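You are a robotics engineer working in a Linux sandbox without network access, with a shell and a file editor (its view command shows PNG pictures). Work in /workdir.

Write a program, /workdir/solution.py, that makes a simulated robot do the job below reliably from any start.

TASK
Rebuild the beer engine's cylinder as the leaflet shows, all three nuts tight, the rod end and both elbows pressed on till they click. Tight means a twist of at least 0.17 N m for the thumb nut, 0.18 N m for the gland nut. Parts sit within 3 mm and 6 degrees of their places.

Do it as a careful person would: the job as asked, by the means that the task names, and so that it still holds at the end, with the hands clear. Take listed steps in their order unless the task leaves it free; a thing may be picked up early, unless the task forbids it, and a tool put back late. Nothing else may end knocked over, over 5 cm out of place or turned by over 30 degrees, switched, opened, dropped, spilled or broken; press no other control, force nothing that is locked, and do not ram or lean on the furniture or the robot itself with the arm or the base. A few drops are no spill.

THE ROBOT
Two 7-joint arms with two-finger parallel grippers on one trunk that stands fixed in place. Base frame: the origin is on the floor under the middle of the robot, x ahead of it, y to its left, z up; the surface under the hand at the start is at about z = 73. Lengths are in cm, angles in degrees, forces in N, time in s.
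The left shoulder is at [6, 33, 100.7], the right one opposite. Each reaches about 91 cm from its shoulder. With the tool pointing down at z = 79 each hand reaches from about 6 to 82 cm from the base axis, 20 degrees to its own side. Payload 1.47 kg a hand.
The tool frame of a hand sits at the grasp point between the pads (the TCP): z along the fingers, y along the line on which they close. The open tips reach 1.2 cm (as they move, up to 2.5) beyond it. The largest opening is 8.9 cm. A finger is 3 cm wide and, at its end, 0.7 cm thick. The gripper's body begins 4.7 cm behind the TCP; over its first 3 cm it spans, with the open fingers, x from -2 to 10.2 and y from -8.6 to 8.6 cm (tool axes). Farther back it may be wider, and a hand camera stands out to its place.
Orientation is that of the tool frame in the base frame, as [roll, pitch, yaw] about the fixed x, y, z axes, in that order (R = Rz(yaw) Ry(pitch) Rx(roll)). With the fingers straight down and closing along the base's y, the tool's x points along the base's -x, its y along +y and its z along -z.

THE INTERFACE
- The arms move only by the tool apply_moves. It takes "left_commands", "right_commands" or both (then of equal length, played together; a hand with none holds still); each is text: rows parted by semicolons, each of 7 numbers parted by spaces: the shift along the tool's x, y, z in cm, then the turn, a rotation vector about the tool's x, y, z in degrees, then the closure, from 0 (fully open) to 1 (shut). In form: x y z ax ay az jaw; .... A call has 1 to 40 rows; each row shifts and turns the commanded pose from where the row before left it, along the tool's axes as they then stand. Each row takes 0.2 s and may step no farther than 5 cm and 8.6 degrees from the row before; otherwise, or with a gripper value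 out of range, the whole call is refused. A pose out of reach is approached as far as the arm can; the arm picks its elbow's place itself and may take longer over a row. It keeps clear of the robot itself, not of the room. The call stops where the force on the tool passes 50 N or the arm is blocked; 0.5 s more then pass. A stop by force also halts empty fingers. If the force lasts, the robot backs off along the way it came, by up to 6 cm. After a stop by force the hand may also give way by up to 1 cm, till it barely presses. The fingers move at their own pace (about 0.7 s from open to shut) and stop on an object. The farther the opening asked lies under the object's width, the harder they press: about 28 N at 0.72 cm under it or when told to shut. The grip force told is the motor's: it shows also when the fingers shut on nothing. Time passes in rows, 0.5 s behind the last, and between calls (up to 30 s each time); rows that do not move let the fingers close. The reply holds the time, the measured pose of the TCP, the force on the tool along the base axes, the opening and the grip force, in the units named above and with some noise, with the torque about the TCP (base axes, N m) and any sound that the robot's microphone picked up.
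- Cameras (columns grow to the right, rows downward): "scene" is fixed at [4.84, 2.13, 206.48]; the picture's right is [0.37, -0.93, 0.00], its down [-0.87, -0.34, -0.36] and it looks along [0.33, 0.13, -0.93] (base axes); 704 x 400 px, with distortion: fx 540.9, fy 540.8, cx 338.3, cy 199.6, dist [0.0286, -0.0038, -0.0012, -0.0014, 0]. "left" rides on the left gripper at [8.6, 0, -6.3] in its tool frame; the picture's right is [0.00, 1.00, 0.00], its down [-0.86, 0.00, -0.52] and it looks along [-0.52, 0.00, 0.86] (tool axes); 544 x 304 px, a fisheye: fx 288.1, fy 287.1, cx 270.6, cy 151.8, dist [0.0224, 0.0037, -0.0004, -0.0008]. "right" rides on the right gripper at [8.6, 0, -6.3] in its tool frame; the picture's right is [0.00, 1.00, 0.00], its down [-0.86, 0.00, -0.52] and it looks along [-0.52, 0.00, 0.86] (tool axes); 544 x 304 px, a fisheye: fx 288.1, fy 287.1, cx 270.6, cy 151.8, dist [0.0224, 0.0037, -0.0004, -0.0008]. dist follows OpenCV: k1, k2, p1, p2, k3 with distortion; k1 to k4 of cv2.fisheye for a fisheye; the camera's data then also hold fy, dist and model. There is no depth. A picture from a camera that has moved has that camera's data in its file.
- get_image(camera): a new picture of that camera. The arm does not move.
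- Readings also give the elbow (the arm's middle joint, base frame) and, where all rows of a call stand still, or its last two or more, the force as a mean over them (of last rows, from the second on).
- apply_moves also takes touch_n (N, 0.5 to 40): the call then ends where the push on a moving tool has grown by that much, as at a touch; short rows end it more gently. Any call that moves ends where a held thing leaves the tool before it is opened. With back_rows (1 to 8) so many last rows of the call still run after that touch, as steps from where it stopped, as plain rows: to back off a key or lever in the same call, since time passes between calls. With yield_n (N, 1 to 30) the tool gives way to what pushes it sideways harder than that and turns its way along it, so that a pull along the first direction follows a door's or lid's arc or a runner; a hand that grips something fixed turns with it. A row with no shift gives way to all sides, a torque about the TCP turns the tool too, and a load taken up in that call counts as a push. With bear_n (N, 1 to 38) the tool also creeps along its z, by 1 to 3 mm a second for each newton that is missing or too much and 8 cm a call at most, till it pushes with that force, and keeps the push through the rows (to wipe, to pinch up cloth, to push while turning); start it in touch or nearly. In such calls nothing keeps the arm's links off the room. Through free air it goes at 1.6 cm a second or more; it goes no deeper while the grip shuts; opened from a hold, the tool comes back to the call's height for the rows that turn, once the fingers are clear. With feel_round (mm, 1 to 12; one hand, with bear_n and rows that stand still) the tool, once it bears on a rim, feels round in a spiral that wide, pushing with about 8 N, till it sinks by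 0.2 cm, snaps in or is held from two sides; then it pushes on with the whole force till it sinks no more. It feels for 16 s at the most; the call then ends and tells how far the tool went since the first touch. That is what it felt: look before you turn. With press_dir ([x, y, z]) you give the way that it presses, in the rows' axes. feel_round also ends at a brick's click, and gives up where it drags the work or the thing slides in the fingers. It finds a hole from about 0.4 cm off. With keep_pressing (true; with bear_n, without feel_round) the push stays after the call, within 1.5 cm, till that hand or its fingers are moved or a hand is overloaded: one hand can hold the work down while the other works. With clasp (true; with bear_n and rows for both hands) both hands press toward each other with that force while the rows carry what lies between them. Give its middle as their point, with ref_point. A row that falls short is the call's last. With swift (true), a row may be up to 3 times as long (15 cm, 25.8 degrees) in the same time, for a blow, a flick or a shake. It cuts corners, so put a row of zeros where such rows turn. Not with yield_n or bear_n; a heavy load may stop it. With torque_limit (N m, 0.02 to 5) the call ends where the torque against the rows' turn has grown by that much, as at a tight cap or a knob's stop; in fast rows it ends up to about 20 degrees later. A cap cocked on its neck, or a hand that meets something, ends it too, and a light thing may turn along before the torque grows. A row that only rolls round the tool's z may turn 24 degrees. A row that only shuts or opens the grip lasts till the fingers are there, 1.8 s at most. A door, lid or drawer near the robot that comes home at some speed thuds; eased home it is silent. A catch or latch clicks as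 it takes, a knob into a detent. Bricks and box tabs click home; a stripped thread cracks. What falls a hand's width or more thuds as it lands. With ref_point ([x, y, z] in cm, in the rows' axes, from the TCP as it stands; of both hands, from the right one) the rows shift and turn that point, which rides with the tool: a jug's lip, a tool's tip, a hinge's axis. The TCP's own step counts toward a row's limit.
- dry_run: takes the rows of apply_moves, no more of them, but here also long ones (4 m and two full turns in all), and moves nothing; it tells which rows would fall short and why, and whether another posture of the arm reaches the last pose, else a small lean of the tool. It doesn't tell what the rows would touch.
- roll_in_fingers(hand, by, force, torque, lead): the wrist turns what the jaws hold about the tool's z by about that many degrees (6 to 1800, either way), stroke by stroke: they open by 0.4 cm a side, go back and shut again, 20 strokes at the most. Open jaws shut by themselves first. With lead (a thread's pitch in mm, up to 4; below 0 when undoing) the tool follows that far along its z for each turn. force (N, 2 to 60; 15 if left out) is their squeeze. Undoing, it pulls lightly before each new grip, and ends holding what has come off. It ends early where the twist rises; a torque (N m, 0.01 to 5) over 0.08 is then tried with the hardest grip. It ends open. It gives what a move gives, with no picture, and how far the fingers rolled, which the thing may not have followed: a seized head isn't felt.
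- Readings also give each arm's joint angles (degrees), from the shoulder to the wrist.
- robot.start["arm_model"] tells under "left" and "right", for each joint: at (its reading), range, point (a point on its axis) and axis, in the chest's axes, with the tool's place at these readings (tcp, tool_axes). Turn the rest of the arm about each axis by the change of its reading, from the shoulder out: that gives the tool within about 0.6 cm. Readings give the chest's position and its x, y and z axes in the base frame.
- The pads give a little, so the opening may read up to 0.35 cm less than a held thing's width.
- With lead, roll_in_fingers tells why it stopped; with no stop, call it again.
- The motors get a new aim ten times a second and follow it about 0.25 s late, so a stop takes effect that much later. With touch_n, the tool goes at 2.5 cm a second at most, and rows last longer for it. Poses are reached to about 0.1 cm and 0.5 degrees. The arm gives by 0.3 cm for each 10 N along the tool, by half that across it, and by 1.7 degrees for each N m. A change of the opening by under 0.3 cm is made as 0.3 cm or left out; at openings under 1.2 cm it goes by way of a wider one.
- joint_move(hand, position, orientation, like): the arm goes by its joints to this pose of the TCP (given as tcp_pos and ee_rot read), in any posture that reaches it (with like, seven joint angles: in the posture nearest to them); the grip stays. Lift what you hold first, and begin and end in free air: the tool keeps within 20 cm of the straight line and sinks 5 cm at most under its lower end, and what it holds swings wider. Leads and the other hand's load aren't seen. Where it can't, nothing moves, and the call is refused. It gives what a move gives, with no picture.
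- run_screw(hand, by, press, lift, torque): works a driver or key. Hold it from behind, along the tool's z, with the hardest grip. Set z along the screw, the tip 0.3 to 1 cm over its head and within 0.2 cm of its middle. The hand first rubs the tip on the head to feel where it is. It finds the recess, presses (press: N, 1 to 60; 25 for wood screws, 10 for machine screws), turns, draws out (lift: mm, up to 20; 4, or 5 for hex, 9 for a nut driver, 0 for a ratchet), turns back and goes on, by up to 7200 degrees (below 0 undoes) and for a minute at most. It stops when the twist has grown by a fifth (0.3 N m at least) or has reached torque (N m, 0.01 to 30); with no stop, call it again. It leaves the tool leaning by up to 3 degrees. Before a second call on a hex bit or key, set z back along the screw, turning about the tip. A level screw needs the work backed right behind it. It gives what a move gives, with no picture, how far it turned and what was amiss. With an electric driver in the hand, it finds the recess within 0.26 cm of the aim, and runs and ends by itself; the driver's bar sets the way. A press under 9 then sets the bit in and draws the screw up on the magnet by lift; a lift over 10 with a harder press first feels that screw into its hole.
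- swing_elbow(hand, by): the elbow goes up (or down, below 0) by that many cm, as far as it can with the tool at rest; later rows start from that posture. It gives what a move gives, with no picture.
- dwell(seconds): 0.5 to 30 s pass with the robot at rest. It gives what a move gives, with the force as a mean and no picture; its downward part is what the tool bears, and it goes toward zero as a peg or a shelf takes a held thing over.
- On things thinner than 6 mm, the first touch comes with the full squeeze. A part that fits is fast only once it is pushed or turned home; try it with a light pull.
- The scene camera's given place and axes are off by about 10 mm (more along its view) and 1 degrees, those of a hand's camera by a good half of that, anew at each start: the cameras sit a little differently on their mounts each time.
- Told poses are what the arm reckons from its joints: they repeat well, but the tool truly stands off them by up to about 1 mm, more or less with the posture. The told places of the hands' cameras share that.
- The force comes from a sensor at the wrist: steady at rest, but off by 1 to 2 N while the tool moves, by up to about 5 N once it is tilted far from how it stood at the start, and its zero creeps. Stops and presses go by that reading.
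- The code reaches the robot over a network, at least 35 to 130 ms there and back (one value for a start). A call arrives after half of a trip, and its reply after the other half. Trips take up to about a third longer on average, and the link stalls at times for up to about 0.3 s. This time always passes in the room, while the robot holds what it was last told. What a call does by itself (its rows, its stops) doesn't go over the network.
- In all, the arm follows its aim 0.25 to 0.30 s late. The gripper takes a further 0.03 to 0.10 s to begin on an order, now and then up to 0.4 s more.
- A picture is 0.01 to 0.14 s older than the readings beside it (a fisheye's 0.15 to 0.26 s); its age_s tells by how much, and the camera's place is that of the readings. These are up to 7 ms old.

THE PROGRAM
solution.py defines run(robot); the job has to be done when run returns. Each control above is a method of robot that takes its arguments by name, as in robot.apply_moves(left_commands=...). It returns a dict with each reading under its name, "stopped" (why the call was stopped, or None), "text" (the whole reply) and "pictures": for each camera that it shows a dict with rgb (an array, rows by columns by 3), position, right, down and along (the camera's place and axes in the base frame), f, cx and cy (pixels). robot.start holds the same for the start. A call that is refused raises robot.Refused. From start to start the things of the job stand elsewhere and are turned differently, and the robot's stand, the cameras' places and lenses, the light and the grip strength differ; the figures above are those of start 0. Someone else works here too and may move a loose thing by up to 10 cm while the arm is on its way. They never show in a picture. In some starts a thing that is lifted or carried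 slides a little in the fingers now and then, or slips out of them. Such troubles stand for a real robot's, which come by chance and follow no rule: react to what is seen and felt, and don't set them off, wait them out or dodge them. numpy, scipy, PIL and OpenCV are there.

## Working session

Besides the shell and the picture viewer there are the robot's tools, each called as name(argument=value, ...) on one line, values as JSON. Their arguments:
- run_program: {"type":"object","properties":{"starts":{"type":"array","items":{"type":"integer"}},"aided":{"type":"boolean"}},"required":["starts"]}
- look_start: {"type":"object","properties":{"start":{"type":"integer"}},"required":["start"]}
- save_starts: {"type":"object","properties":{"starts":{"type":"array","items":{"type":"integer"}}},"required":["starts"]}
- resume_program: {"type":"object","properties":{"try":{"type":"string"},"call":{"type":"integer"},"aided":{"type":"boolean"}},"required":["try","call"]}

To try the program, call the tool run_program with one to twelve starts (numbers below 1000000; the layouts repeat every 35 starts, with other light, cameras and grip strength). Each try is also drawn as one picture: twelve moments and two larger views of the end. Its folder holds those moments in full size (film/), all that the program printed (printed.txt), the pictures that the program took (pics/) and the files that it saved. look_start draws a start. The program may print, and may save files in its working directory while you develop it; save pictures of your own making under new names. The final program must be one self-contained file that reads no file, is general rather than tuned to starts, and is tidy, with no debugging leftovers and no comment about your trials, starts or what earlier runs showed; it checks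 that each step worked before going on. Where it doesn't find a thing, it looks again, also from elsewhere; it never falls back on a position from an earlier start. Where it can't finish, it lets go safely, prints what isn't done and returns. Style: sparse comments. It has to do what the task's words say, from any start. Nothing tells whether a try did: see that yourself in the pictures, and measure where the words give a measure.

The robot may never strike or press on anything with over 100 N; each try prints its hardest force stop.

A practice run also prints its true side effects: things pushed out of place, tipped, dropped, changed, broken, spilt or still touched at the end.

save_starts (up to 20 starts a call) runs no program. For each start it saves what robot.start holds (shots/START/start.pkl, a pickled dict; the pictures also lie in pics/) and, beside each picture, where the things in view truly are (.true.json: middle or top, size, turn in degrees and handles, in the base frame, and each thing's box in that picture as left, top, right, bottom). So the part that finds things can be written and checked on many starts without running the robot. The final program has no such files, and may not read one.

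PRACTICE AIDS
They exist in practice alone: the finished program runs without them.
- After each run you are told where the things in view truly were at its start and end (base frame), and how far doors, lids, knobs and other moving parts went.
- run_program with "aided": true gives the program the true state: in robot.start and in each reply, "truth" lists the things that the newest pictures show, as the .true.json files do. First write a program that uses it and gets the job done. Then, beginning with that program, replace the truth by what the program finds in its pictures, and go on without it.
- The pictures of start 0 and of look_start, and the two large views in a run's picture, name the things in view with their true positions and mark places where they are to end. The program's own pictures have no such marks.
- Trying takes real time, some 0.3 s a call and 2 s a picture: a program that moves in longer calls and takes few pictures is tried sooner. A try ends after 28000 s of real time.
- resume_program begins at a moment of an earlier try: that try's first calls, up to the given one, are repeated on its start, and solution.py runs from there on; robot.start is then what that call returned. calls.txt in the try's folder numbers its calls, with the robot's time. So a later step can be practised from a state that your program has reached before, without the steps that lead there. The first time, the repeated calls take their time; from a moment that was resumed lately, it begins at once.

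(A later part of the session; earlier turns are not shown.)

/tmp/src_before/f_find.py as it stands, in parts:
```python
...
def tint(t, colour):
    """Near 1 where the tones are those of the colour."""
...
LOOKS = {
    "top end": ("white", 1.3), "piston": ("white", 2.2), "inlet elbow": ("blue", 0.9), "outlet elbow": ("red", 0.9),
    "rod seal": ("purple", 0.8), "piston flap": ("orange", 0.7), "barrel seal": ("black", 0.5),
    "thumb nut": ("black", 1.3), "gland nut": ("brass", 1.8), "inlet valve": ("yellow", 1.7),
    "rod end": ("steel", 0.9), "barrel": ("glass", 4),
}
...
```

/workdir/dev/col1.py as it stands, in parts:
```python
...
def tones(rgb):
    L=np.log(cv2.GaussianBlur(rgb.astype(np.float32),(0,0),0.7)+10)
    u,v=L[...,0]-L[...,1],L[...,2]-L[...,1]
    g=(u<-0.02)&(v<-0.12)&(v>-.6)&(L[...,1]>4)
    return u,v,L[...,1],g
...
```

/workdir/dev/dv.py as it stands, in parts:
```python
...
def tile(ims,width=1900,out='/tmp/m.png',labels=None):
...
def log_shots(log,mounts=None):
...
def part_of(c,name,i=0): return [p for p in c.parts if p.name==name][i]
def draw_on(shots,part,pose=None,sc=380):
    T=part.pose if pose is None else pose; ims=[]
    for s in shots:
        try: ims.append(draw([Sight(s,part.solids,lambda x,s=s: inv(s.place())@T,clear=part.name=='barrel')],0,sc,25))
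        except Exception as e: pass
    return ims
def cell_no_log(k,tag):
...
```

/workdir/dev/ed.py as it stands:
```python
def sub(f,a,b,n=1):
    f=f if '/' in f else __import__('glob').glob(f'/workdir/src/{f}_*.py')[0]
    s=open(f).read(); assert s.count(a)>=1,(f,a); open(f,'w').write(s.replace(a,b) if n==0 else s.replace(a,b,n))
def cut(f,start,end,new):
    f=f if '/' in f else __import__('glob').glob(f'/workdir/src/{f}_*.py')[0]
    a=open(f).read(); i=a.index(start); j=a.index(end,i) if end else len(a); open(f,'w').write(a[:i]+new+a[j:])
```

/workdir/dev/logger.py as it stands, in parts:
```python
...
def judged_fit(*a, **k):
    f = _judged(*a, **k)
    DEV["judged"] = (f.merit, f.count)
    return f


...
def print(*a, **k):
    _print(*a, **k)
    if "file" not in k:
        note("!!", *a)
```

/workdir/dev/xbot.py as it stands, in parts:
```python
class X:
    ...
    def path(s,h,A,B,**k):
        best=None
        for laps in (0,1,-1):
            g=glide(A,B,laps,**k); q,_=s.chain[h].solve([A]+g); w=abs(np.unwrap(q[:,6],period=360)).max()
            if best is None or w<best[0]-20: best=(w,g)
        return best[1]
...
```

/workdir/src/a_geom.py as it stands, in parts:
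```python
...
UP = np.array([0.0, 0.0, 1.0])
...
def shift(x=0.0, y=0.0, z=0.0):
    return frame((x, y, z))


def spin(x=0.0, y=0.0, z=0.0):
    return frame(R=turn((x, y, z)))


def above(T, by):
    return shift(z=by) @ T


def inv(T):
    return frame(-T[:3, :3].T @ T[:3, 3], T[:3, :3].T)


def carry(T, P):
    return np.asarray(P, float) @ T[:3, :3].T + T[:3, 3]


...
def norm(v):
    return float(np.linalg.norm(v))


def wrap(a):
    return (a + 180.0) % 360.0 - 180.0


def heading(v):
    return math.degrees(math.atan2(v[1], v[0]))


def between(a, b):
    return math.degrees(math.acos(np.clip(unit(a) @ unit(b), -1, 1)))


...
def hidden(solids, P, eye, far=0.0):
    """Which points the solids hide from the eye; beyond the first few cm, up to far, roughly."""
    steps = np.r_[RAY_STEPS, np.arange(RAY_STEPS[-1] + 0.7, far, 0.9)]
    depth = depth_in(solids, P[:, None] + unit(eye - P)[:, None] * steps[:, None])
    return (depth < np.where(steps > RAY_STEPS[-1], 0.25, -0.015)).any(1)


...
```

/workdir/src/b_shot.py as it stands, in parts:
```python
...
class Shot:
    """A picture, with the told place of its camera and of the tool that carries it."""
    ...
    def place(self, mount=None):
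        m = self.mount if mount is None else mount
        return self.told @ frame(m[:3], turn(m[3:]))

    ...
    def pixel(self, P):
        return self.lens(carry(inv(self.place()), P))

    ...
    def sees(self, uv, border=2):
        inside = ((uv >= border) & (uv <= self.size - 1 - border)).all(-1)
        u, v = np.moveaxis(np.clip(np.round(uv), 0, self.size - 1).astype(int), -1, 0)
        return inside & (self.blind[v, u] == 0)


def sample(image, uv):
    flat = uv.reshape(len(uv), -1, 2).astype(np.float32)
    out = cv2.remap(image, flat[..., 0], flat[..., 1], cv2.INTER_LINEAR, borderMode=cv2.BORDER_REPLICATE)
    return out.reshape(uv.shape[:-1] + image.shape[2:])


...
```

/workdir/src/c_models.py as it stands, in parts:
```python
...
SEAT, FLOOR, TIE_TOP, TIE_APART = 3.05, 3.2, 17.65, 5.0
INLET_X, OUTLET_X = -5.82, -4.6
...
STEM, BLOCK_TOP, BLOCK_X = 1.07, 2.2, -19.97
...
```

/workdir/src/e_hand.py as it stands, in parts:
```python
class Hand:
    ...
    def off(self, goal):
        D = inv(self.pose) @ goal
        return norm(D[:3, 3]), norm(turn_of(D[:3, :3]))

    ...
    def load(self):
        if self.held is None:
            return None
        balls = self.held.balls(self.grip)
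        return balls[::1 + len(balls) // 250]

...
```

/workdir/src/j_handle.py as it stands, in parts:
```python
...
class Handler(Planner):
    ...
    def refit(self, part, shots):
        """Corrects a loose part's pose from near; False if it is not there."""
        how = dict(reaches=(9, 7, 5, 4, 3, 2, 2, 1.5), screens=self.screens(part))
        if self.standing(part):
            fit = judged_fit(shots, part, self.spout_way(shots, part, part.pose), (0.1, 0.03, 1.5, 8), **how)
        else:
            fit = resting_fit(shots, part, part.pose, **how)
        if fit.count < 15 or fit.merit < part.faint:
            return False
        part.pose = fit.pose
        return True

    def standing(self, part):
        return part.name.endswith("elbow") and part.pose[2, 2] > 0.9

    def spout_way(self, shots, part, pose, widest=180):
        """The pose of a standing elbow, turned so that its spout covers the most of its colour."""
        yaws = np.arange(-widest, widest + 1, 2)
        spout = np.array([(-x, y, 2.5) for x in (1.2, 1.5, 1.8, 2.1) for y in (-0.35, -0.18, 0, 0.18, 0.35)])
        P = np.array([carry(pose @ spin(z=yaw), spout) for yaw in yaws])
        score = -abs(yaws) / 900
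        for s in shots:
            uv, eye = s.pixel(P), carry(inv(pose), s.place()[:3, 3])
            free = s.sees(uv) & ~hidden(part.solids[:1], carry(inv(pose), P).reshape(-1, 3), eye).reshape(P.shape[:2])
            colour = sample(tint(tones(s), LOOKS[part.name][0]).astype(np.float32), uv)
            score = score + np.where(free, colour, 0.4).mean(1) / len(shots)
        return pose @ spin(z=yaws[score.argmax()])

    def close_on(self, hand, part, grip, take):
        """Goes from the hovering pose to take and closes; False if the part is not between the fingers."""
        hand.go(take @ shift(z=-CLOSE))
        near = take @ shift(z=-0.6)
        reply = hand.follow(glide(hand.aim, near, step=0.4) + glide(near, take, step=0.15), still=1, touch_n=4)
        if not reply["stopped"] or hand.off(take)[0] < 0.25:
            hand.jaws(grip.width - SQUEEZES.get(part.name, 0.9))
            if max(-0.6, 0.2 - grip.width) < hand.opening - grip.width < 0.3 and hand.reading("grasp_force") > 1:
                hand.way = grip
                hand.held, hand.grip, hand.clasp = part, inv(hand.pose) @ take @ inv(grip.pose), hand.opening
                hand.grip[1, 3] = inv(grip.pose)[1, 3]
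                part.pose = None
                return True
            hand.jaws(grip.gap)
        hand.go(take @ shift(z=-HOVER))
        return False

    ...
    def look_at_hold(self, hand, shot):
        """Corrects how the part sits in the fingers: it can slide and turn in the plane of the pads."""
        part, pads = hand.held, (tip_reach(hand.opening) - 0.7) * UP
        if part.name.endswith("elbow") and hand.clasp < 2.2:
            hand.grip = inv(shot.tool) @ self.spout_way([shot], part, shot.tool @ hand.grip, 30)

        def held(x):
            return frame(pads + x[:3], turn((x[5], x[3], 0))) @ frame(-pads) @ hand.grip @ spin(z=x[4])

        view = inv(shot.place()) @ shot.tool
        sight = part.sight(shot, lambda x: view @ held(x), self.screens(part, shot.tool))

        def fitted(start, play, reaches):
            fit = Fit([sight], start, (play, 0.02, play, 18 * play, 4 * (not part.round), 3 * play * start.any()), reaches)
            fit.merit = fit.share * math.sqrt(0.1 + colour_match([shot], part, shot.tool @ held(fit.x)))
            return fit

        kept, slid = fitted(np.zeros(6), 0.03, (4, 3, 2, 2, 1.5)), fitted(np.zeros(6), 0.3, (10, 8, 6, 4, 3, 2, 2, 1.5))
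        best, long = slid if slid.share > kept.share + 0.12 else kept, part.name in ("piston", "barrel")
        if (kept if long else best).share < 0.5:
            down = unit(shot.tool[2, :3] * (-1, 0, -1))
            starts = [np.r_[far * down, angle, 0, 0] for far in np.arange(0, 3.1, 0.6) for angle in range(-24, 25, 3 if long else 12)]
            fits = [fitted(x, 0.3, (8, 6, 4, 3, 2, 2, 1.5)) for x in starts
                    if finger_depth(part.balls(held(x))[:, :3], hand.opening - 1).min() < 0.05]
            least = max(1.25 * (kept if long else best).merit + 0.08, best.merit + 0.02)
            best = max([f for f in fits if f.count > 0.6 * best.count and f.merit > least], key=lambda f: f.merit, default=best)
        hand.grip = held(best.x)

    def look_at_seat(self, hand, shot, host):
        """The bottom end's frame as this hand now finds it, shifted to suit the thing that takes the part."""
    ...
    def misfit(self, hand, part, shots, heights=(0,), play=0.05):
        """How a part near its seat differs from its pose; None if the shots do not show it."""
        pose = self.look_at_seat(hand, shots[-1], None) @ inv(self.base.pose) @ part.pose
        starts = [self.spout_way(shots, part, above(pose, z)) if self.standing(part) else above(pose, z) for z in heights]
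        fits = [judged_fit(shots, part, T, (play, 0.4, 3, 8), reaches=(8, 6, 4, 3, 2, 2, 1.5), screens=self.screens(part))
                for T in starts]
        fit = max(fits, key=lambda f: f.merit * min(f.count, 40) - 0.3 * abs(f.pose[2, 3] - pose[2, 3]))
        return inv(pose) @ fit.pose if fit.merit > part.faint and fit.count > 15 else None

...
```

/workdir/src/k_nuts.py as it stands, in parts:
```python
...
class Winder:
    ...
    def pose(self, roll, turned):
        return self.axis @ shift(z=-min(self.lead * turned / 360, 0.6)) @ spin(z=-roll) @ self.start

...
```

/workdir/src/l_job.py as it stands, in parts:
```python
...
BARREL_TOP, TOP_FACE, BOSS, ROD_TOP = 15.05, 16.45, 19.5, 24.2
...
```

```bash
cd /workdir && cat dev/v.py dev/logger.py dev/ed.py dev/n.sh; ls runs | tail -15; df -h . | tail -1
```

```text
import sys; sys.path.insert(0,'/workdir/dev')
from dv import *
exec(sys.argv[1])


class Logged:
    def __init__(self, robot):
        self._r, self.start, self.Refused, self.log = robot, robot.start, robot.Refused, [("start", {}, robot.start)]

    def __getattr__(self, name):
        def call(**k):
            try:
                r = getattr(self._r, name)(**k)
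            except self.Refused as e:
                self.log.append((name, k, str(e)))
                raise
            if r.get("time", 0) - self.start["time"] > 2500:
                raise SystemError("dev time cap")
            keep = dict(r)
            if name != "get_image":
                keep.pop("pictures", None)
            self.log.append((name, k, keep))
            if r.get("truth"):
                DEV["last"] = r["truth"]
            odd = [l for l in r["text"].split("\n") if not l.startswith(("left_", "right_", "time", "chest", "left joints", "right joints", "stops so far")) and l.strip()]
            if name != "get_image" and odd:
                note("  ~", " | ".join(odd).replace("the force on the tool changed by as much as was asked; the commanded pose now lies on the row's line, as far along as the tool got", "TOUCH").replace("the torque grew by the amount asked; the commanded pose is now the measured one", "TORQUE").replace(" (left hand)", "").replace(" (right hand)", "").replace("apply_moves ", "")[:300])
            return r
        return call


DEV = {"truth": {}, "fits": [], "notes": [], "base": 0}
VERBOSE = True


def note(*a):
    import io
    f = io.StringIO()
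    print(f"[{DEV['base'] + len(DEV['robot'].log) - 1}]", *a, file=f)
    open("notes.txt", "a").write(f.getvalue())


def _wrap(cls, name, after):
    old = getattr(cls, name)

    def new(self, *a, **k):
        r = old(self, *a, **k)
        after(self, r, *a, **k)
        return r
    setattr(cls, name, new)


_Fit_init = Fit.__init__


def _fit_init(self, sights, *a, **k):
    _Fit_init(self, sights, *a, **k)
    import sys
    f = sys._getframe(1)
    names = []
    while f and len(names) < 6:
        names.append(f.f_code.co_name)
        f = f.f_back
    if not {"sighting", "calibrate", "spot_bottom_end", "survey", "tumbled_fit", "rod_tip"} & set(names) and not (names[0] == "fitted" and np.any(a[0])):
        tag = [n for n in names if n not in ("free_fit", "judged_fit", "fitted", "level_fit", "new", "<genexpr>", "<listcomp>")][0]
        for s in sights:
            if len(s.P):
                DEV["fits"].append((DEV["base"] + len(DEV["robot"].log) - 1, tag, getattr(s.shot, "call", 0),
                                    s.shot.lens(carry(s.relative(self.x), s.P)).astype(np.float32), self.share))
        note("  fit", tag, self.x.round(2), "n", self.count, "share %.2f" % self.share)


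Fit.__init__ = _fit_init
_wrap(Hand, "shoot", lambda self, r: setattr(r, "call", DEV["base"] + len(DEV["robot"].log) - 1))


def save_state(cell, tag):
    import pickle
    n = DEV["base"] + len(DEV["robot"].log) - 1
    keep = {k: v for k, v in cell.__dict__.items() if k not in ("robot", "reply")}
    robot, reply = cell.robot, cell.reply
    cell.robot = cell.reply = None
    state = {"n": n, "model": robot.start["arm_model"], "hands": [{k: v for k, v in h.__dict__.items() if k not in ("cell", "chain", "held", "way")} for h in cell.hands],
             "things": [{k: v for k, v in t.__dict__.items() if k not in ("solids", "skin", "core", "middle", "seat", "faint")} for t in cell.things],
             "workers": [h.name for h in cell.workers], "floor": cell.floor, "top": np.packbits(cell.top), "origin": cell.plan.origin,
             "extra": {k: v for k, v in keep.items() if k in ("done", "clicks")}}
    cell.robot, cell.reply = robot, reply
    pickle.dump(state, open(f"state_{tag}.pkl", "wb"))
    note("== state", tag)


def load_state(cell, blob):
    import pickle, base64, zlib
    state = pickle.loads(zlib.decompress(base64.b64decode(blob)))
    DEV["base"] = state["n"]
    for h, d in zip(cell.hands, state["hands"]):
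        h.__dict__.update(d)
        if "aim" not in d: h.aim = h.pose
    for t, d in zip(cell.things, state["things"]):
        t.__dict__.update(d)
    cell.workers = [h for h in cell.hands if h.name in state["workers"]]
    cell.floor = state["floor"]
    cell.plan = Plan(state["origin"], (-36, 34), (-42, 58), 0.2)
    cell.top = np.unpackbits(state["top"])[:cell.plan.P[..., 0].size].reshape(cell.plan.P.shape[:2])
    cell.__dict__.update(state["extra"])


_run = run


def run(robot):
    import pickle, time, traceback
    np.set_printoptions(precision=2, suppress=True, linewidth=170)
    r = DEV["robot"] = Logged(robot)
    if STATE:
        import base64, zlib
        r.start = dict(r.start, arm_model=pickle.loads(zlib.decompress(base64.b64decode(STATE)))["model"])
        r.log[0] = ("start", {}, r.start)
    DEV["last"] = r.start.get("truth") or []
    DEV["rng"] = np.random.default_rng(int(r.start["pictures"]["scene"]["rgb"].sum()) if "scene" in r.start.get("pictures", {}) else 0)
    t = time.time(); c = time.process_time()
    try:
        _run(r)
    except Exception:
        note(traceback.format_exc()); print(traceback.format_exc().splitlines()[-1])
    finally:
        cuts = [i for i, x in enumerate(r.log) if x[0] == "get_image"][50::50]
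        for j, (a, b) in enumerate(zip([0] + cuts, cuts + [None])):
            pickle.dump(r.log[a:b], open("log%02d.pkl" % j, "wb"))
        pickle.dump((DEV["base"], DEV["fits"]), open("fits.pkl", "wb"))
        print("real %.0f cpu %.0f" % (time.time() - t, time.process_time() - c))


def true(name):
    return [(t["centre"], t["foot_top_z"], t["yaw"], t["tilt"], t["size"]) for t in DEV.get("last", []) if t["name"].endswith(name)]


def rel(cell, name, near=None):
    B = inv(cell.base.pose)
    if not true(name): return "unseen"
    t = min(true(name), key=lambda t: norm(np.array(t[0]) - near))
    p = carry(B, t[0])
    return "(%.1f,%.1f,%.1f-%.1f y%.0f t%.0f)" % (p[0], p[1], t[1][0] - 73, t[1][1] - 73, wrap(t[2] - heading(cell.base.pose[:3, 0])), t[3])


def _hold_error(hand):
    if hand.held is None or not true(hand.held.name): return ""
    c = carry(hand.pose @ hand.grip, hand.held.middle)
    t = min(true(hand.held.name), key=lambda t: norm(np.array(t[0]) - c))
    return f"err {(np.array(t[0]) - c).round(2)} tilt {t[3]:.0f}/{between((hand.pose @ hand.grip)[:3, 2], UP):.0f}"


_wrap(Handler, "next_move", lambda self, m, part, seat: note("move", part.name, m.hand.name, "p%.0f w%.1f s%.1f" % (m.grip.pitch, m.grip.width, m.score), "" if m.seat is seat else f"via {m.end[:3, 3].round(1)}"))
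_wrap(Handler, "close_on", lambda self, r, hand, *a: note("close", r, hand.opening, hand.reading("grasp_force"), _hold_error(hand)))
_wrap(Handler, "look_at_hold", lambda self, r, hand, *a: note("hold", _hold_error(hand)))
_wrap(Handler, "lower", lambda self, r, hand, *a: note("lower %.2f" % r, hand.push, _hold_error(hand)))
_wrap(Handler, "feel", lambda self, r, hand, *a: note("feel", hand.pose[:3, 3], hand.push, _hold_error(hand)))
_wrap(Handler, "misfit", lambda self, r, hand, part, *a, **k: note("seated", part.name, rel(self, part.name, part.centre), "saw", None if r is None else (r[:3, 3].round(2), "tilt %.0f yaw %.1f" % (between(r[:3, 2], UP), heading(r[:3, 0]))), "merit %.2f n %d" % DEV["judged"]))
_judged = judged_fit


def judged_fit(*a, **k):
    f = _judged(*a, **k)
    DEV["judged"] = (f.merit, f.count)
    return f


_wrap(Handler, "sidestep", lambda self, r, hand, goal: note("sidestep", r, goal[:2, 3], _hold_error(hand)))
_wrap(Handler, "rod_tip", lambda self, r, piston: note("tip", r, rel(self, "piston", piston.centre)))
_wrap(Winder, "tighten", lambda self, r, most: note("wind", r, "%.0f twist %.2f" % (self.turned, self.twist()), _hold_error(self.hand)))
_wrap(Winder, "strain", lambda self, r, wanted: note("strain %.0f %.2f/%.2f" % (self.turned, r, wanted), rel(self.hand.cell, self.hand.held.name, self.axis[:3, 3])))
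_wrap(Winder, "caught", lambda self, r: note("caught", r))
_press = Handler.press


def _traced(self, hand, home, *a, **k):
    n = len(DEV["robot"].log)
    r = _press(self, hand, home, *a, **k)
    rs = [x[2] for x in DEV["robot"].log[n:] if x[0] == "apply_moves"]
    note("press", r, " ".join("%.2f:%.0f" % (x[hand.name + "_tcp_pos"][2] - home, x[hand.name + "_wrist_force"][2] - hand.idle_force[2]) for x in rs), _hold_error(hand))
    return r


Handler.press = _traced
_follow = Hand.follow


def _tfollow(self, poses, *a, **k):
    import sys
    if DROP and self.held and sys._getframe(1).f_code.co_name == "travel" and DEV["rng"].random() < DROP.get(self.held.name, DROP.get("", 0)) and DEV.setdefault("dropped", {}).setdefault(id(self.held), 0) < 1:
        DEV["dropped"][id(self.held)] += 1
        n = DEV["rng"].integers(1, max(2, int(len(poses) * 0.75)))
        note("DROP", self.held.name, "at %.1f" % (poses[n - 1][2, 3] - 73))
        rows = self.rows(poses[:n + 1], self.aim)
        rows[-1][6] = self.row(opening=self.opening + 1.5)[6]
        self.play(rows + [self.row(opening=self.opening + 1.5)] * 2)
        return self.jaws(self.asked)
    r = _follow(self, poses, *a, **k)
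    if k.get("torque_limit") == 0.4:
        note("turned", self.reading("moment"), self.push)
    return r


Hand.follow = _tfollow
_wrap(Cell, "seek", lambda self, r, parts: parts and note("sought", [(p.name, carry(inv(self.base.pose), p.centre).round(1), round(p.tilt), rel(self, p.name, p.centre)) for p in parts], "merit %.2f n %d" % DEV["judged"]))
_print = print


def print(*a, **k):
    _print(*a, **k)
    if "file" not in k:
        note("!!", *a)
def sub(f,a,b,n=1):
    f=f if '/' in f else __import__('glob').glob(f'/workdir/src/{f}_*.py')[0]
    s=open(f).read(); assert s.count(a)>=1,(f,a); open(f,'w').write(s.replace(a,b) if n==0 else s.replace(a,b,n))
def cut(f,start,end,new):
    f=f if '/' in f else __import__('glob').glob(f'/workdir/src/{f}_*.py')[0]
    a=open(f).read(); i=a.index(start); j=a.index(end,i) if end else len(a); open(f,'w').write(a[:i]+new+a[j:])
#!/bin/bash
# n.sh start from to
d=$(ls -d /workdir/runs/*_start$1 | tail -1); [ -d /workdir/runs/$1 ] && d=/workdir/runs/$1
grep -v "  fit" $d/notes.txt | grep -v "TORQUE\|~ stopped in row [0-9]*: TOUCH\|== state" | sed 's/; the commanded pose is now the measured one//; s/array(//g; s/  */ /g' | cut -c1-${W:-170} | sed -n "/$2/,/${3:-zzzz}/p"
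030_start71
030_start72
030_start81
031_start1
031_start12
031_start14
031_start22
031_start23
031_start26
031_start3
031_start31
031_start32
031_start6
031_start630
031_start9
/dev/vda        252G  3.3G   78G   5% /
```

```bash
cd /workdir && cat dev/dv.py; cp -r src dev/keep/v31; dev/n.sh 26 "# inlet" "# rod_end"
```

```text
import sys,pickle,glob,os,json,time
def _load(files):
    src=''.join(open(f).read() for f in files)
    exec(compile(src,'<src>','exec'),globals())
_load(sorted(glob.glob('/workdir/src/[a-y]_*.py')))
np.set_printoptions(precision=3,suppress=True,linewidth=170)
def old_shot(d,n,mount,hand=None):
    c=pickle.load(open(f'/workdir/{d}/{n}.pkl','rb'))
    if hand is None: hand=min(HANDS,key=lambda h:norm(c[h+'_pose'][0]-c['position']))
    s=Shot(c,mount,frame(*c[hand+'_pose']),c[hand+'_open']); s.raw=c; s.name=n; return s
def draw(sights,x,sc=4,pad=12,box=None,dots=True):
    shot=sights[0].shot
    for s in sights: s.outline(x)
    uv=np.vstack([s.uv for s in sights])
    if box is None:
        lo=np.maximum(uv.min(0)-pad,0).astype(int); hi=np.minimum(uv.max(0)+pad,shot.size).astype(int)
    else: lo,hi=np.array(box[:2]),np.array(box[2:])
    im=shot.rgb[lo[1]:hi[1],lo[0]:hi[0],::-1]
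    if sc>20: sc=sc/max(im.shape[:2])
    im=cv2.resize(im,None,fx=sc,fy=sc,interpolation=cv2.INTER_CUBIC)
    if dots:
      for p in uv: cv2.circle(im,tuple(np.round(((p-lo+.5)*sc-.5)*16).astype(int)),16,(255,0,255),-1,cv2.LINE_AA,4)
    return np.ascontiguousarray(im[::-1,::-1]) if shot.fisheye else im
def tile(ims,width=1900,out='/tmp/m.png',labels=None):
    rows=[[]];w=0
    for i,im in enumerate(ims):
        im=np.ascontiguousarray(im)
        if labels: cv2.putText(im,str(labels[i]),(3,13),0,0.45,(0,0,0),3);cv2.putText(im,str(labels[i]),(3,13),0,0.45,(0,255,255),1)
        if w+im.shape[1]>width and rows[-1]: rows.append([]);w=0
        rows[-1].append(im);w+=im.shape[1]
    R=[]
    for r in rows:
        h=max(i.shape[0] for i in r); R.append(np.hstack([np.pad(i,((0,h-i.shape[0]),(0,2),(0,0))) for i in r]))
    W=max(r.shape[1] for r in R)
    cv2.imwrite(out,np.vstack([np.pad(r,((0,2),(0,W-r.shape[1]),(0,0))) for r in R]))
def measure(items,x0,spread,names,reaches=(5,4,3,2,2,1.5,1.5,1.5)):
    """items: (shot, solids(x), relative(x)); dimensions are parameters too."""
    class S(Sight):
        def __init__(s,shot,f,rel,clear=False,masked=True): Sight.__init__(s,shot,None,rel,clear=clear,masked=masked); s.f=f
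        def outline(s,x):
            s.solids=s.f(x); Sight.outline(s,x); s.x0=x.copy()
            s.eye=inv(s.relative(x))[:3,3]; s.step=max(0.08,3.0*norm(s.eye)/s.shot.focal[0])
            s.allP=np.vstack([q.edges(s.eye,s.step)[0] for q in s.solids])
            from scipy.spatial import cKDTree
            s.idx=cKDTree(s.allP).query(s.P)[1] if len(s.P) else np.zeros(0,int)
        def misses(s,x):
            P=np.vstack([q.edges(s.eye,s.step)[0] for q in s.f(x)])
            if len(P)!=len(s.allP):
                P2=np.vstack([q.edges(s.eye,s.step)[0] for q in s.f(2*s.x0-x)])
                P=2*s.allP-P2 if len(P2)==len(s.allP) else s.allP
            return ((s.shot.lens(carry(s.relative(x),P[s.idx]))-s.target)*s.normal).sum(1)
    ss=[S(*i) for i in items]
    f=Fit(ss,x0,spread,reaches)
    print(' '.join(f'{n}={v:.3f}({e:.3f})' for n,v,e in zip(names,f.x,f.error) if e>0)); print('share',np.round(f.shares,2))
    return f,ss
class Pm:
    def __init__(s,/,**k): s.names=list(k); s.x0=[v[0] for v in k.values()]; s.sp=[v[1] for v in k.values()]
    def __call__(s,x):
        class O: pass
        o=O(); o.__dict__.update(zip(s.names,x)); return o

if os.path.exists('/tmp/m.png'): os.remove('/tmp/m.png')

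def pose_of(r,h): return frame(r[h+'_tcp_pos'],Rotation.from_euler('xyz',r[h+'_ee_rot'],degrees=True).as_matrix())
def rundir(k):
    return sorted(glob.glob(f'/workdir/runs/*_start{k}'))[-1] if isinstance(k,int) else glob.glob(f'/workdir/runs/{k}*')[0]
def load_log(k): return sum((pickle.load(open(f,'rb')) for f in sorted(glob.glob(rundir(k)+'/log*.pkl'))),[])
def log_shots(log,mounts=None):
    mounts=mounts or {h:np.zeros(6) for h in HANDS+('scene',)}
    out=[];last=log[0][2]
    for i,(name,kw,r) in enumerate(log):
        if isinstance(r,dict) and 'left_tcp_pos' in r: last=r
        if name=='get_image':
            c=kw['camera']
            s=Shot(r['pictures'][c],mounts[c]) if c=='scene' else Shot(r['pictures'][c],mounts[c],pose_of(last,c),last[c+'_opening'])
            s.cam=c;s.call=i;s.truth=r.get('truth'); out.append(s)
    return out
def survey_data(k):
    f=f'/tmp/sv_{k}.pkl'
    log=pickle.load(open(sorted(glob.glob(f'/workdir/runs/*_start{k}'))[0]+'/log.pkl','rb'))
    if os.path.exists(f):
        mounts,base=pickle.load(open(f,'rb')); shots=log_shots(log,mounts)
    else:
        shots=log_shots(log); base=pickle.load(open('/tmp/fix.pkl','rb'))[k%35]; base[2,3]=73
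        mounts={'scene':np.zeros(6)}
        for h in HANDS:
            m=[s for s in shots if s.cam==h]
            if m: base=calibrate(m,base).pose; mounts[h]=m[0].mount
        pickle.dump((mounts,base),open(f,'wb')); shots=log_shots(log,mounts)
    st=log[0][2]; truth={}
    for r in [st]+[r for n,_,r in log if n=='get_image']:
        tr=r.get('truth') or []
        for t in (tr if isinstance(tr,list) else sum(tr.values(),[])): truth[(t['name'],tuple(t['centre']))]=t
    return [s for s in shots if s.cam!='scene'],base,[t for t in truth.values() if 'stopper' not in t['name']],[s for s in shots if s.cam=='scene']
def show_fits(k,lo=0,hi=10**9,sc=380,tags=None,plain=False):
    log=load_log(k); b,fits=pickle.load(open(rundir(k)+'/fits.pkl','rb')); ims=[];labs=[]
    for n,tag,call,uv,share in fits:
        if not lo<=n<=hi or (tags and tag not in tags) or call<=b: continue
        r=log[call-b][2]; rgb=list(r['pictures'].values())[0]['rgb']
        l=np.maximum(uv.min(0)-25,0).astype(int); h=np.minimum(uv.max(0)+25,(544,304)).astype(int)
        im=(255*(rgb[l[1]:h[1],l[0]:h[0],::-1]/255.)**0.75).astype(np.uint8); f=sc/max(im.shape[:2])
        im=cv2.resize(im,None,fx=f,fy=f,interpolation=cv2.INTER_CUBIC)
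        if not plain:
          for p in uv: cv2.circle(im,tuple(np.round(((p-l+.5)*f-.5)*16).astype(int)),14,(255,0,255),-1,cv2.LINE_AA,4)
        ims.append(im[::-1,::-1]); labs.append(f'{call} {tag} {share:.2f}')
    tile(ims,labels=labs)
def show_pics(k,calls=None,lo=0,hi=10**9,f=0.85):
    log=load_log(k); b,_=pickle.load(open(rundir(k)+'/fits.pkl','rb')); ims=[];labs=[]
    for i,(n,kw,r) in enumerate(log):
        if n=='get_image' and (i+b in calls if calls else lo<=i+b<=hi):
            im=(255*(list(r['pictures'].values())[0]['rgb'][...,::-1]/255.)**0.75).astype(np.uint8)
            im=cv2.resize(im,None,fx=f,fy=f,interpolation=cv2.INTER_CUBIC)
            ims.append(im if kw['camera']=='scene' else im[::-1,::-1]); labs.append(i+b)
    tile(ims,labels=labs)
def truths(k,name,lo=0,hi=10**9):
    log=load_log(k); b,_=pickle.load(open(rundir(k)+'/fits.pkl','rb')); last=None
    for i,(n,kw,r) in enumerate(log):
        if isinstance(r,dict) and lo<=i+b<=hi:
            t=[(t['centre'],t['yaw'],t['tilt']) for t in r.get('truth') or [] if t['name'].endswith(name)]
            if t and t!=last: print(i+b,n,t); last=t
def calls(k,lo,hi,h='left'):
    log=load_log(k); b,_=pickle.load(open(rundir(k)+'/fits.pkl','rb'))
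    for i,(n,kw,r) in enumerate(log):
        if not lo<=i+b<=hi: continue
        if n=='get_image': print(i+b,'pic',kw['camera']); continue
        if isinstance(r,str): print(i+b,n,'REFUSED',r); continue
        rows=(kw.get(h+'_commands') or '').split(';')
        print(i+b,n[:5],len(rows),{a:(round(v,2) if isinstance(v,float) else v) for a,v in kw.items() if 'commands' not in a} or '',np.round(r[h+'_tcp_pos'],2),np.round(r[h+'_ee_rot'],1),'op',r[h+'_opening'],r[h+'_grasp_force'],'F',r[h+'_wrist_force'],'M',r[h+'_moment'],'STOP' if r.get('stopped') else '')
def run_state(k):
    fs=glob.glob(rundir(k)+'/state_*.pkl') or glob.glob('/workdir/runs/009*/state_survey.pkl')
    return pickle.load(open(fs[0],'rb'))
def run_shots(k,st=None):
    st=st or run_state(k); log=load_log(k); b,_=pickle.load(open(rundir(k)+'/fits.pkl','rb'))
    m={h['name']:h['mount'] for h in st['hands']}; m['scene']=np.zeros(6)
    return {s.call+b:s for s in log_shots(log,m)}, {h['name']:h['base'] for h in st['hands']}

def cell_of(k,tag='00'):
    d=rundir(k); st=pickle.load(open(f'{d}/state_{tag}.pkl','rb')); log=load_log(k)
    class R: pass
    r=R(); r.start=dict(log[0][2],arm_model=st['model']); c=Job(r)
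    for h,x in zip(c.hands,st['hands']): h.__dict__.update(x)
    for t,x in zip(c.things,st['things']): t.__dict__.update(x)
    c.workers=[h for h in c.hands if h.name in st['workers']]; c.floor=st['floor']
    c.plan=Plan(st['origin'],(-36,34),(-42,58),0.2); c.top=np.unpackbits(st['top'])[:c.plan.P[...,0].size].reshape(c.plan.P.shape[:2])
    b,_=pickle.load(open(d+'/fits.pkl','rb'))
    m={h.name:h.mount for h in c.hands}; m['scene']=np.zeros(6)
    c.log={i+b:x for i,x in enumerate(log)}
    return c,{s.call+b:s for s in log_shots(log,m)}
def part_of(c,name,i=0): return [p for p in c.parts if p.name==name][i]
def draw_on(shots,part,pose=None,sc=380):
    T=part.pose if pose is None else pose; ims=[]
    for s in shots:
        try: ims.append(draw([Sight(s,part.solids,lambda x,s=s: inv(s.place())@T,clear=part.name=='barrel')],0,sc,25))
        except Exception as e: pass
    return ims
def cell_no_log(k,tag):
    d=rundir(k); st=pickle.load(open(f'{d}/state_{tag}.pkl','rb')); n=int(d.split('start')[-1])
    class R: pass
    r=R(); r.start=dict(pickle.load(open(f'/workdir/shots/{n%35}/start.pkl','rb')),arm_model=st['model']); c=Job(r)
    for h,x in zip(c.hands,st['hands']):
        h.__dict__.update(x); put_hand(h,h.aim)
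    for t,x in zip(c.things,st['things']): t.__dict__.update(x)
    c.workers=[h for h in c.hands if h.name in st['workers']]; c.floor=st['floor']
    c.plan=Plan(st['origin'],(-36,34),(-42,58),0.2); c.top=np.unpackbits(st['top'])[:c.plan.P[...,0].size].reshape(c.plan.P.shape[:2])
    return c
def put_hand(h,T):
    r=h.cell.reply; h.aim=T; r[h.name+'_tcp_pos']=T[:3,3]; r[h.name+'_ee_rot']=Rotation.from_matrix(T[:3,:3]).as_euler('xyz',degrees=True)
    r[h.name+'_opening']=h.asked; r[h.name+'_joint angles']=h.chain.solve([T])[0][0]
[636] # inlet_elbow
[636] move inlet elbow left p125 w3.3 s8.8 via [-10.4 18.7 0.9]
[645] close True 3.31 23.4 err [ 0.07 0.04 -0.07] tilt 90/88
[648] hold err [0.05 0.06 0.02] tilt 92/90
[652] lower 0.08 [ 0.29 -0.21 0.4 ] err [ 0.05 -0.01 -0.04] tilt 92/90
[654] move inlet elbow right p55 w3.3 s5.1 via [-20. -0. 1.1]
[665] close False 4.37 0.0 
[665] move inlet elbow right p55 w3.3 s5.0 via [-20. -0. 1.1]
[671] move inlet elbow left p55 w3.3 s5.0 via [-20. -0. 1.1]
[680] close True 3.31 22.7 err [-0.13 0.06 0.09] tilt 90/90
[683] hold err [-0.05 0.08 0.1 ] tilt 0/0
[686] lower 0.49 [-0.13 0.2 -0.09] err [0. 0.03 0.08] tilt 0/0
[688] move inlet elbow right p-42 w1.8 s1.7 
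[699] close True 1.8 21.5 err [-0.11 0.04 0.01] tilt 0/0
[703] hold err [-0.02 -0.12 -0.04] tilt 1/0
[705] hold err [ 0.11 -0.15 0. ] tilt 0/0
[710] lower 0.12 [-0.09 0.65 0.19] err [ 0.08 -0.14 0. ] tilt 0/0
[713] press True 0.12:3 0.11:4 0.12:3 err [ 0.07 -0.13 0. ] tilt 0/0
[716] seated inlet elbow (-6.6,-0.1,2.2-5.5 y-80 t0) saw ([-0. , -0.02, 0.19]), 'tilt 0 yaw -2.1') merit 0.64 n 91
[739] ~ heard: snap
[742] press True 0.20:4 0.19:8 0.18:12 0.14:15 0.12:18 0.11:22 0.10:26 0.10:28 0.09:31 0.09:33 0.09:36 0.03:39 0.08:6 0.05:3 0.05:3 
[745] seated inlet elbow (-6.6,-0.1,2.1-5.4 y-80 t0) saw ([ 0.01, -0.01, 0.09]), 'tilt 0 yaw 10.1') merit 0.86 n 81
[745] # outlet_elbow
[745] move outlet elbow left p62 w3.3 s6.1 via [-20. 6. 1.1]
[755] close False 4.39 0.1 
[755] move outlet elbow left p62 w3.3 s6.1 via [-20. 6. 1.1]
[761] move outlet elbow left p62 w3.3 s6.1 via [-20. 6. 1.1]
[769] close True 3.31 22.5 err [-0. 0.09 -0.01] tilt 90/90
[772] hold err [0.05 0.04 0.03] tilt 1/0
[775] lower 0.51 [-0.03 0.17 -0.21] err [-0.02 -0.01 0.05] tilt 1/0
[777] move outlet elbow left p0 w1.8 s2.7 
[787] close True 1.8 24.4 err [-0. 0.05 -0.01] tilt 0/0
[790] hold err [-0.11 0.07 -0.18] tilt 0/1
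[793] lower 1.09 [1.07 0.15 0.36] err [-0.06 -0. -0.21] tilt 1/0
[802] press True 0.61:3 0.14:-1 0.06:1 -0.26:0 -0.27:4 -0.27:4 -0.27:7 -0.27:3 -0.27:3 err [-0.06 0.07 -0.12] tilt 1/0
[803] lower 0.21 [-0.1 0.92 5.04] err [-0.06 0.08 -0.13] tilt 1/0
[804] hold err [-0.13 -0.23 -0.13] tilt 1/0
[805] press False 0.31:-0 err [-0.14 -0.23 -0.13] tilt 1/0
[808] seated outlet elbow (-5.4,-0.0,15.5-18.8 y-89 t0) saw ([ 0.01, -0.04, 0.07]), 'tilt 0 yaw 0.2') merit 0.81 n 71
[827] ~ heard: snap
[829] press True 0.08:6 0.07:9 0.08:13 0.07:18 0.07:20 0.06:25 0.05:27 -0.06:29 -0.02:7 -0.04:3 
[832] seated outlet elbow (-5.4,-0.0,15.4-18.7 y-89 t0) saw ([ 0.01, -0.03, -0.07]), 'tilt 1 yaw -1.9') merit 0.84 n 64
[832] # rod_end
```

```bash
cd /workdir && python3 dev/v.py "show_fits(26,688,745,tags=('refit','look_at_hold','misfit'),sc=300)"; dev/n.sh 14 "# inlet" "# outlet" | cut -c1-150 | head -70
```

```text
[689] # inlet_elbow
[689] move inlet elbow right p55 w3.3 s5.1 via [-19.9 0. 1.1]
[700] close True 3.26 22.9 err [ 0.02 0.01 -0.07] tilt 90/91
[703] hold err [-0.04 0.03 0.17] tilt 1/0
[706] lower 0.42 [-0.01 -0.03 -0.02] err [ 0.05 -0.06 0.18] tilt 0/0
[708] move inlet elbow right p-34 w1.8 s1.7 
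[716] close True 1.79 19.6 err [-0.02 0.02 0.01] tilt 0/0
[719] hold err [-0.13 0.4 -0.07] tilt 0/0
[721] hold err [ 0.01 0.4 -0.04] tilt 0/0
[724] lower 0.42 [0.3 0.16 0.17] err [0.1 0.34 0.01] tilt 0/0
[727] press False 0.41:3 0.40:4 0.40:2 err [ 0.12 0.35 -0.07] tilt 0/0
[730] seated inlet elbow (-6.4,0.2,2.2-5.5 y-118 t0) saw ([0.03, 0.03, 0.2 ]), 'tilt 1 yaw -25.0') merit 0.72 n 90
[737] close True 1.79 20.1 err [0.03 0.11 0.17] tilt 0/0
[738] turned [-0.11 -0.07 -0.11] [-0.37 0.36 -0.07]
[741] seated inlet elbow (-6.6,0.0,2.2-5.5 y-96 t0) saw ([ 0.01, -0.03, 0.18]), 'tilt 0 yaw -9.3') merit 0.73 n 93
[748] close True 1.79 19.6 err [-0.01 -0.07 0.16] tilt 0/0
[749] turned [-0.13 -0.08 -0.12] [-0.01 0.18 -0.05]
[752] seated inlet elbow (-6.5,-0.2,2.2-5.5 y-87 t0) saw ([-0. , -0.02, 0.19]), 'tilt 0 yaw -2.8') merit 0.57 n 93
[759] close True 1.79 19.9 err [-0.01 -0.08 0.16] tilt 0/0
[760] turned [-0.13 -0.07 -0.11] [0.01 0.04 0.14]
[763] seated inlet elbow (-6.5,-0.2,2.2-5.5 y-83 t0) saw ([-0. , 0.06, 0.22]), 'tilt 0 yaw 6.7') merit 0.82 n 92
[770] close True 1.79 19.4 err [ 0.05 -0.02 0.16] tilt 0/0
[771] turned [-0.14 -0.12 -0.11] [-0.05 -0.69 1.95]
[773] !! inlet_elbow: the inlet elbow points the wrong way
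[780] close True 1.79 19.7 err [0.09 0.06 0.17] tilt 0/0
[783] press True -0.02:3 -0.03:4 -0.02:3 err [0.02 0.06 0.18] tilt 0/0
[786] seated inlet elbow (-6.6,-0.1,2.2-5.5 y-90 t0) saw ([ 0. , -0.01, 0.2 ]), 'tilt 0 yaw 0.3') merit 0.73 n 93
[797] ~ heard: snap
[799] press True 0.27:4 0.26:9 0.24:13 0.19:16 0.13:20 0.16:4 0.15:2 
[802] seated inlet elbow (-6.6,-0.1,2.1-5.4 y-90 t0) saw ([-0.01, -0.05, 0.02]), 'tilt 1 yaw -2.2') merit 0.81 n 44
[802] # outlet_elbow
```

View /tmp/m.png

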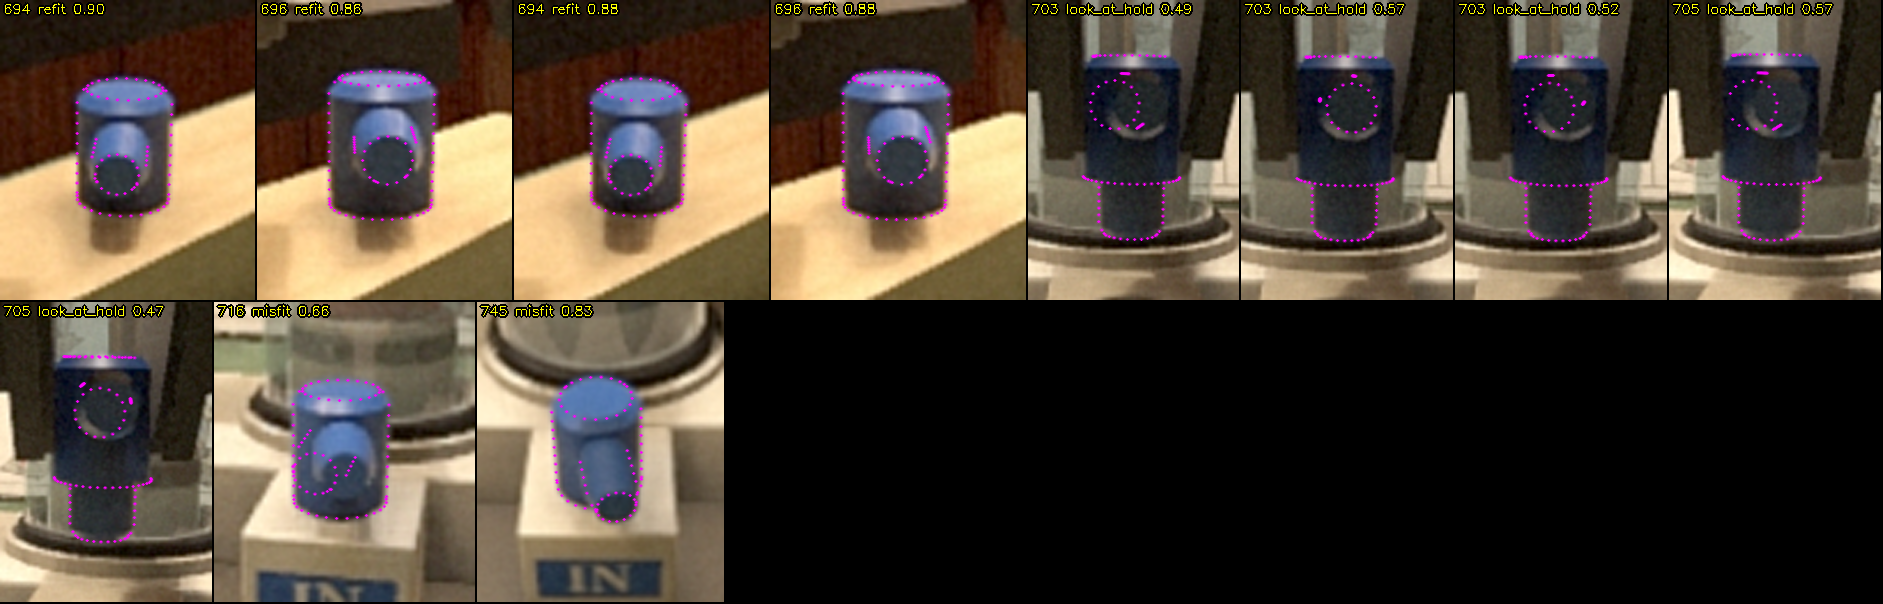

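```bash
cd /workdir && cat > dev/tyaw.py <<'EOF'
import sys; sys.path.insert(0,'/workdir/dev')
from dv import *
cache='/workdir/dev/yaw_cases.pkl'
if not os.path.exists(cache):
    cases=[]
    for d in sorted(glob.glob('/workdir/runs/0[23]*_start*')):
        k=os.path.basename(d)
        if not os.path.exists(d+'/state_15.pkl') or not glob.glob(d+'/log*.pkl') or not os.path.exists(d+'/state_14.pkl'): continue
        try:
            log=sum((pickle.load(open(f,'rb')) for f in sorted(glob.glob(d+'/log*.pkl'))),[])
            b,fits=pickle.load(open(d+'/fits.pkl','rb'))
        except Exception as e: print(k,e); continue
        n={t:pickle.load(open(f'{d}/state_{t}.pkl','rb'))['n'] for t in ('14','15','16') if os.path.exists(f'{d}/state_{t}.pkl')}
        st=pickle.load(open(f'{d}/state_14.pkl','rb'))
        m={h['name']:h['mount'] for h in st['hands']}; m['scene']=np.zeros(6)
        want={call for _,tag,call,_,_ in fits if tag=='misfit' and n['14']<call<=max(n.values())}
        for s in log_shots(log,m):
            if s.call+b in want:
                name='inlet elbow' if s.call+b<=n['15'] else 'outlet elbow'
                t=[t for t in s.truth or [] if t['name'].endswith(name)]
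                top=[t for t in s.truth or [] if t['name'].endswith('bottom end')]
                if t: cases.append((k,s.call+b,name,s.cam,dict(log[s.call][2]['pictures'][s.cam]),s.tool,s.opening,t[0]))
    pickle.dump(cases,open(cache,'wb'))
cases=pickle.load(open(cache,'rb')); errs=[]; last=None
_rd=rundir
rundir=lambda k:'/workdir/runs/'+k
import dv; dv.rundir=rundir
for k,call,name,cam,pic,tool,op,t in cases:
    if k!=last: c=cell_no_log(k,'14'); last=k
    h=[h for h in c.hands if h.name==cam][0]; s=Shot(pic,h.mount,tool,op); p=part_of(c,name)
    p.pose=c.base.pose@(shift(INLET_X,0,SEAT-STEM+.05) if name[0]=='i' else shift(OUTLET_X,0,TOP_FACE-STEM+.05))
    t0=time.process_time(); off=c.misfit(h,p,[s]); dt=time.process_time()-t0
    eye=carry(inv(p.pose),s.place()[:3,3])-(0,0,2.5); true=wrap(t['yaw']-heading(c.base.pose[:3,0])+90)
    el=90-between(eye,UP)
    e=None if off is None else wrap(heading(off[:3,0])-true)
    errs.append((el,99 if e is None else e,op))
    if e is None or abs(e)>float(sys.argv[1]): print(k,call,name[:3],'el %.0f az %.0f d %.0f op %.1f true %.1f tilt %.0f'%(el,heading(-eye),norm(eye),op,true,t['tilt']),'err',None if e is None else round(e,1),'%.1fs'%dt)
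E=np.array(errs)
for lab,m in (('low',E[:,0]<42),('high open',(E[:,0]>=42)&(E[:,2]>1)),('high shut',(E[:,0]>=42)&(E[:,2]<=1))):
    print(lab,m.sum(),'median |e| %.2f  90%% %.2f max %.1f mean %.2f'%(*np.percentile(abs(E[m,1]),(50,90,100)),E[m,1].mean()))
EOF
python3 dev/tyaw.py 2; ls -la dev/yaw_cases.pkl
```

```text
031_start1 661 inl el 27 az -38 d 16 op 2.9 true 1.0 tilt 90 err None 0.4s
031_start1 663 inl el 27 az -0 d 16 op 2.9 true 1.0 tilt 90 err None 0.3s
031_start1 880 out el 63 az 176 d 20 op 0.0 true -0.0 tilt 0 err -2.6 0.4s
031_start14 730 inl el 30 az -30 d 17 op 2.4 true -28.1 tilt 0 err 3.0 0.3s
031_start14 741 inl el 25 az 0 d 17 op 2.4 true -6.1 tilt 0 err -3.3 0.3s
031_start14 752 inl el 25 az -0 d 17 op 2.4 true 2.9 tilt 0 err -5.7 0.3s
031_start14 802 inl el 83 az 0 d 21 op 0.0 true -0.1 tilt 0 err -2.2 0.3s
031_start26 716 inl el 19 az 8 d 18 op 2.4 true 9.9 tilt 0 err -12.0 0.3s
031_start26 832 out el 63 az 176 d 21 op 0.0 true 0.9 tilt 0 err -2.8 0.4s
031_start630 658 inl el 24 az -37 d 18 op 2.9 true -54.1 tilt 90 err None 0.3s
031_start630 660 inl el 24 az 1 d 18 op 2.9 true -54.1 tilt 90 err None 0.3s
low 25 median |e| 0.57  90% 99.00 max 99.0 mean 15.22
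high open 8 median |e| 0.37  90% 0.76 max 0.9 mean -0.36
high shut 9 median |e| 1.17  90% 2.60 max 2.8 mean -1.22
-rw-r--r-- 1 agent agent 20873429 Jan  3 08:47 dev/yaw_cases.pkl
```

```bash
cd /workdir && python3 - <<'EOF'
import sys; sys.path.insert(0,'dev')
from ed import *
cut('j','    def spout_way(','    def close_on(','''    def spout_ways(self, shots, part, pose):
        """Poses of a standing elbow round the one in which its spout covers the most of its colour."""
        yaws = np.arange(-180, 180, 2)
        spout = np.array([(-x, y, 2.5) for x in (1.2, 1.5, 1.8, 2.1) for y in (-0.35, -0.18, 0, 0.18, 0.35)])
        P = np.vstack([carry(spin(z=yaw), spout) for yaw in yaws])
        score = -abs(yaws) / 900
        for s in shots:
            uv, eye = s.pixel(carry(pose, P)), carry(inv(pose), s.place()[:3, 3])
            free = s.sees(uv) & ~hidden(part.solids[:1], P, eye) & ~hidden(part.solids[:1], P, 2 * P - eye)
            colour = tint(sample(tones(s), uv[:, None])[:, 0], LOOKS[part.name][0])
            score = score + np.where(free, colour, 0.4).reshape(len(yaws), -1).mean(1) / len(shots)
        return [pose @ spin(z=yaws[score.argmax()] + more) for more in (0, -8, 8, -16, 16, -24, 24)]

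''')
sub('j','''            fit = judged_fit(shots, part, self.spout_way(shots, part, part.pose), (0.1, 0.03, 1.5, 8), **how)
''','''            fits = [judged_fit(shots, part, T, (0.1, 0.03, 1, 8), **how) for T in self.spout_ways(shots, part, part.pose)]
            fit = max(fits, key=lambda f: f.merit)
''')
sub('j','''        if part.name.endswith("elbow") and hand.clasp < 2.2:
            hand.grip = inv(shot.tool) @ self.spout_way([shot], part, shot.tool @ hand.grip, 30)
''','')
sub('j','''        starts = [self.spout_way(shots, part, above(pose, z)) if self.standing(part) else above(pose, z) for z in heights]
''','''        starts = [above(pose, z) for z in heights]
        if self.standing(part):
            starts = [T for start in starts for T in self.spout_ways(shots, part, start)]
''')
EOF
python3 dev/tyaw.py 1.5
```

```text
031_start1 661 inl el 27 az -38 d 16 op 2.9 true 1.0 tilt 90 err None 0.6s
031_start1 663 inl el 27 az -0 d 16 op 2.9 true 1.0 tilt 90 err None 0.6s
031_start1 880 out el 63 az 176 d 20 op 0.0 true -0.0 tilt 0 err -2.6 0.6s
031_start14 730 inl el 30 az -30 d 17 op 2.4 true -28.1 tilt 0 err 3.0 0.6s
031_start14 741 inl el 25 az 0 d 17 op 2.4 true -6.1 tilt 0 err -3.3 0.5s
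031_start14 802 inl el 83 az 0 d 21 op 0.0 true -0.1 tilt 0 err 4.3 0.4s
031_start26 832 out el 63 az 176 d 21 op 0.0 true 0.9 tilt 0 err -2.8 0.6s
031_start32 647 inl el 55 az -74 d 19 op 3.9 true -0.0 tilt 0 err -2.1 0.5s
031_start630 658 inl el 24 az -37 d 18 op 2.9 true -54.1 tilt 90 err None 0.6s
031_start630 660 inl el 24 az 1 d 18 op 2.9 true -54.1 tilt 90 err None 0.5s
031_start630 876 inl el 26 az 3 d 18 op 2.4 true 0.9 tilt 0 err 2.7 0.5s
low 25 median |e| 0.48  90% 99.00 max 99.0 mean 15.97
high open 8 median |e| 0.37  90% 1.27 max 2.1 mean -0.60
high shut 9 median |e| 1.17  90% 3.09 max 4.3 mean -0.50
```

```bash
cd /workdir && cat >> dev/tyaw.py <<'EOF'
if ims: tile(ims,labels=labs)
EOF
sed -i 's/^cases=pickle.load(open(cache,.rb.)); errs=\[\]; last=None/cases=pickle.load(open(cache,"rb")); errs=[]; last=None; ims=[]; labs=[]/' dev/tyaw.py
python3 - <<'EOF'
import sys; sys.path.insert(0,'/workdir/dev')
from ed import *
sub('/workdir/dev/tyaw.py','''E=np.array(errs)''','''    if e is not None and abs(e)>float(sys.argv[1]):
        T=c.look_at_seat(h,s,None)@inv(c.base.pose)@p.pose@off; ims+=draw_on([s],p,T); labs.append(f'{k} {call} {e:.1f} t{between(off[:3,2],UP):.1f}')
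E=np.array(errs)''')
EOF
python3 dev/tyaw.py 1.5 >/dev/null
```

```text
(no output)
```

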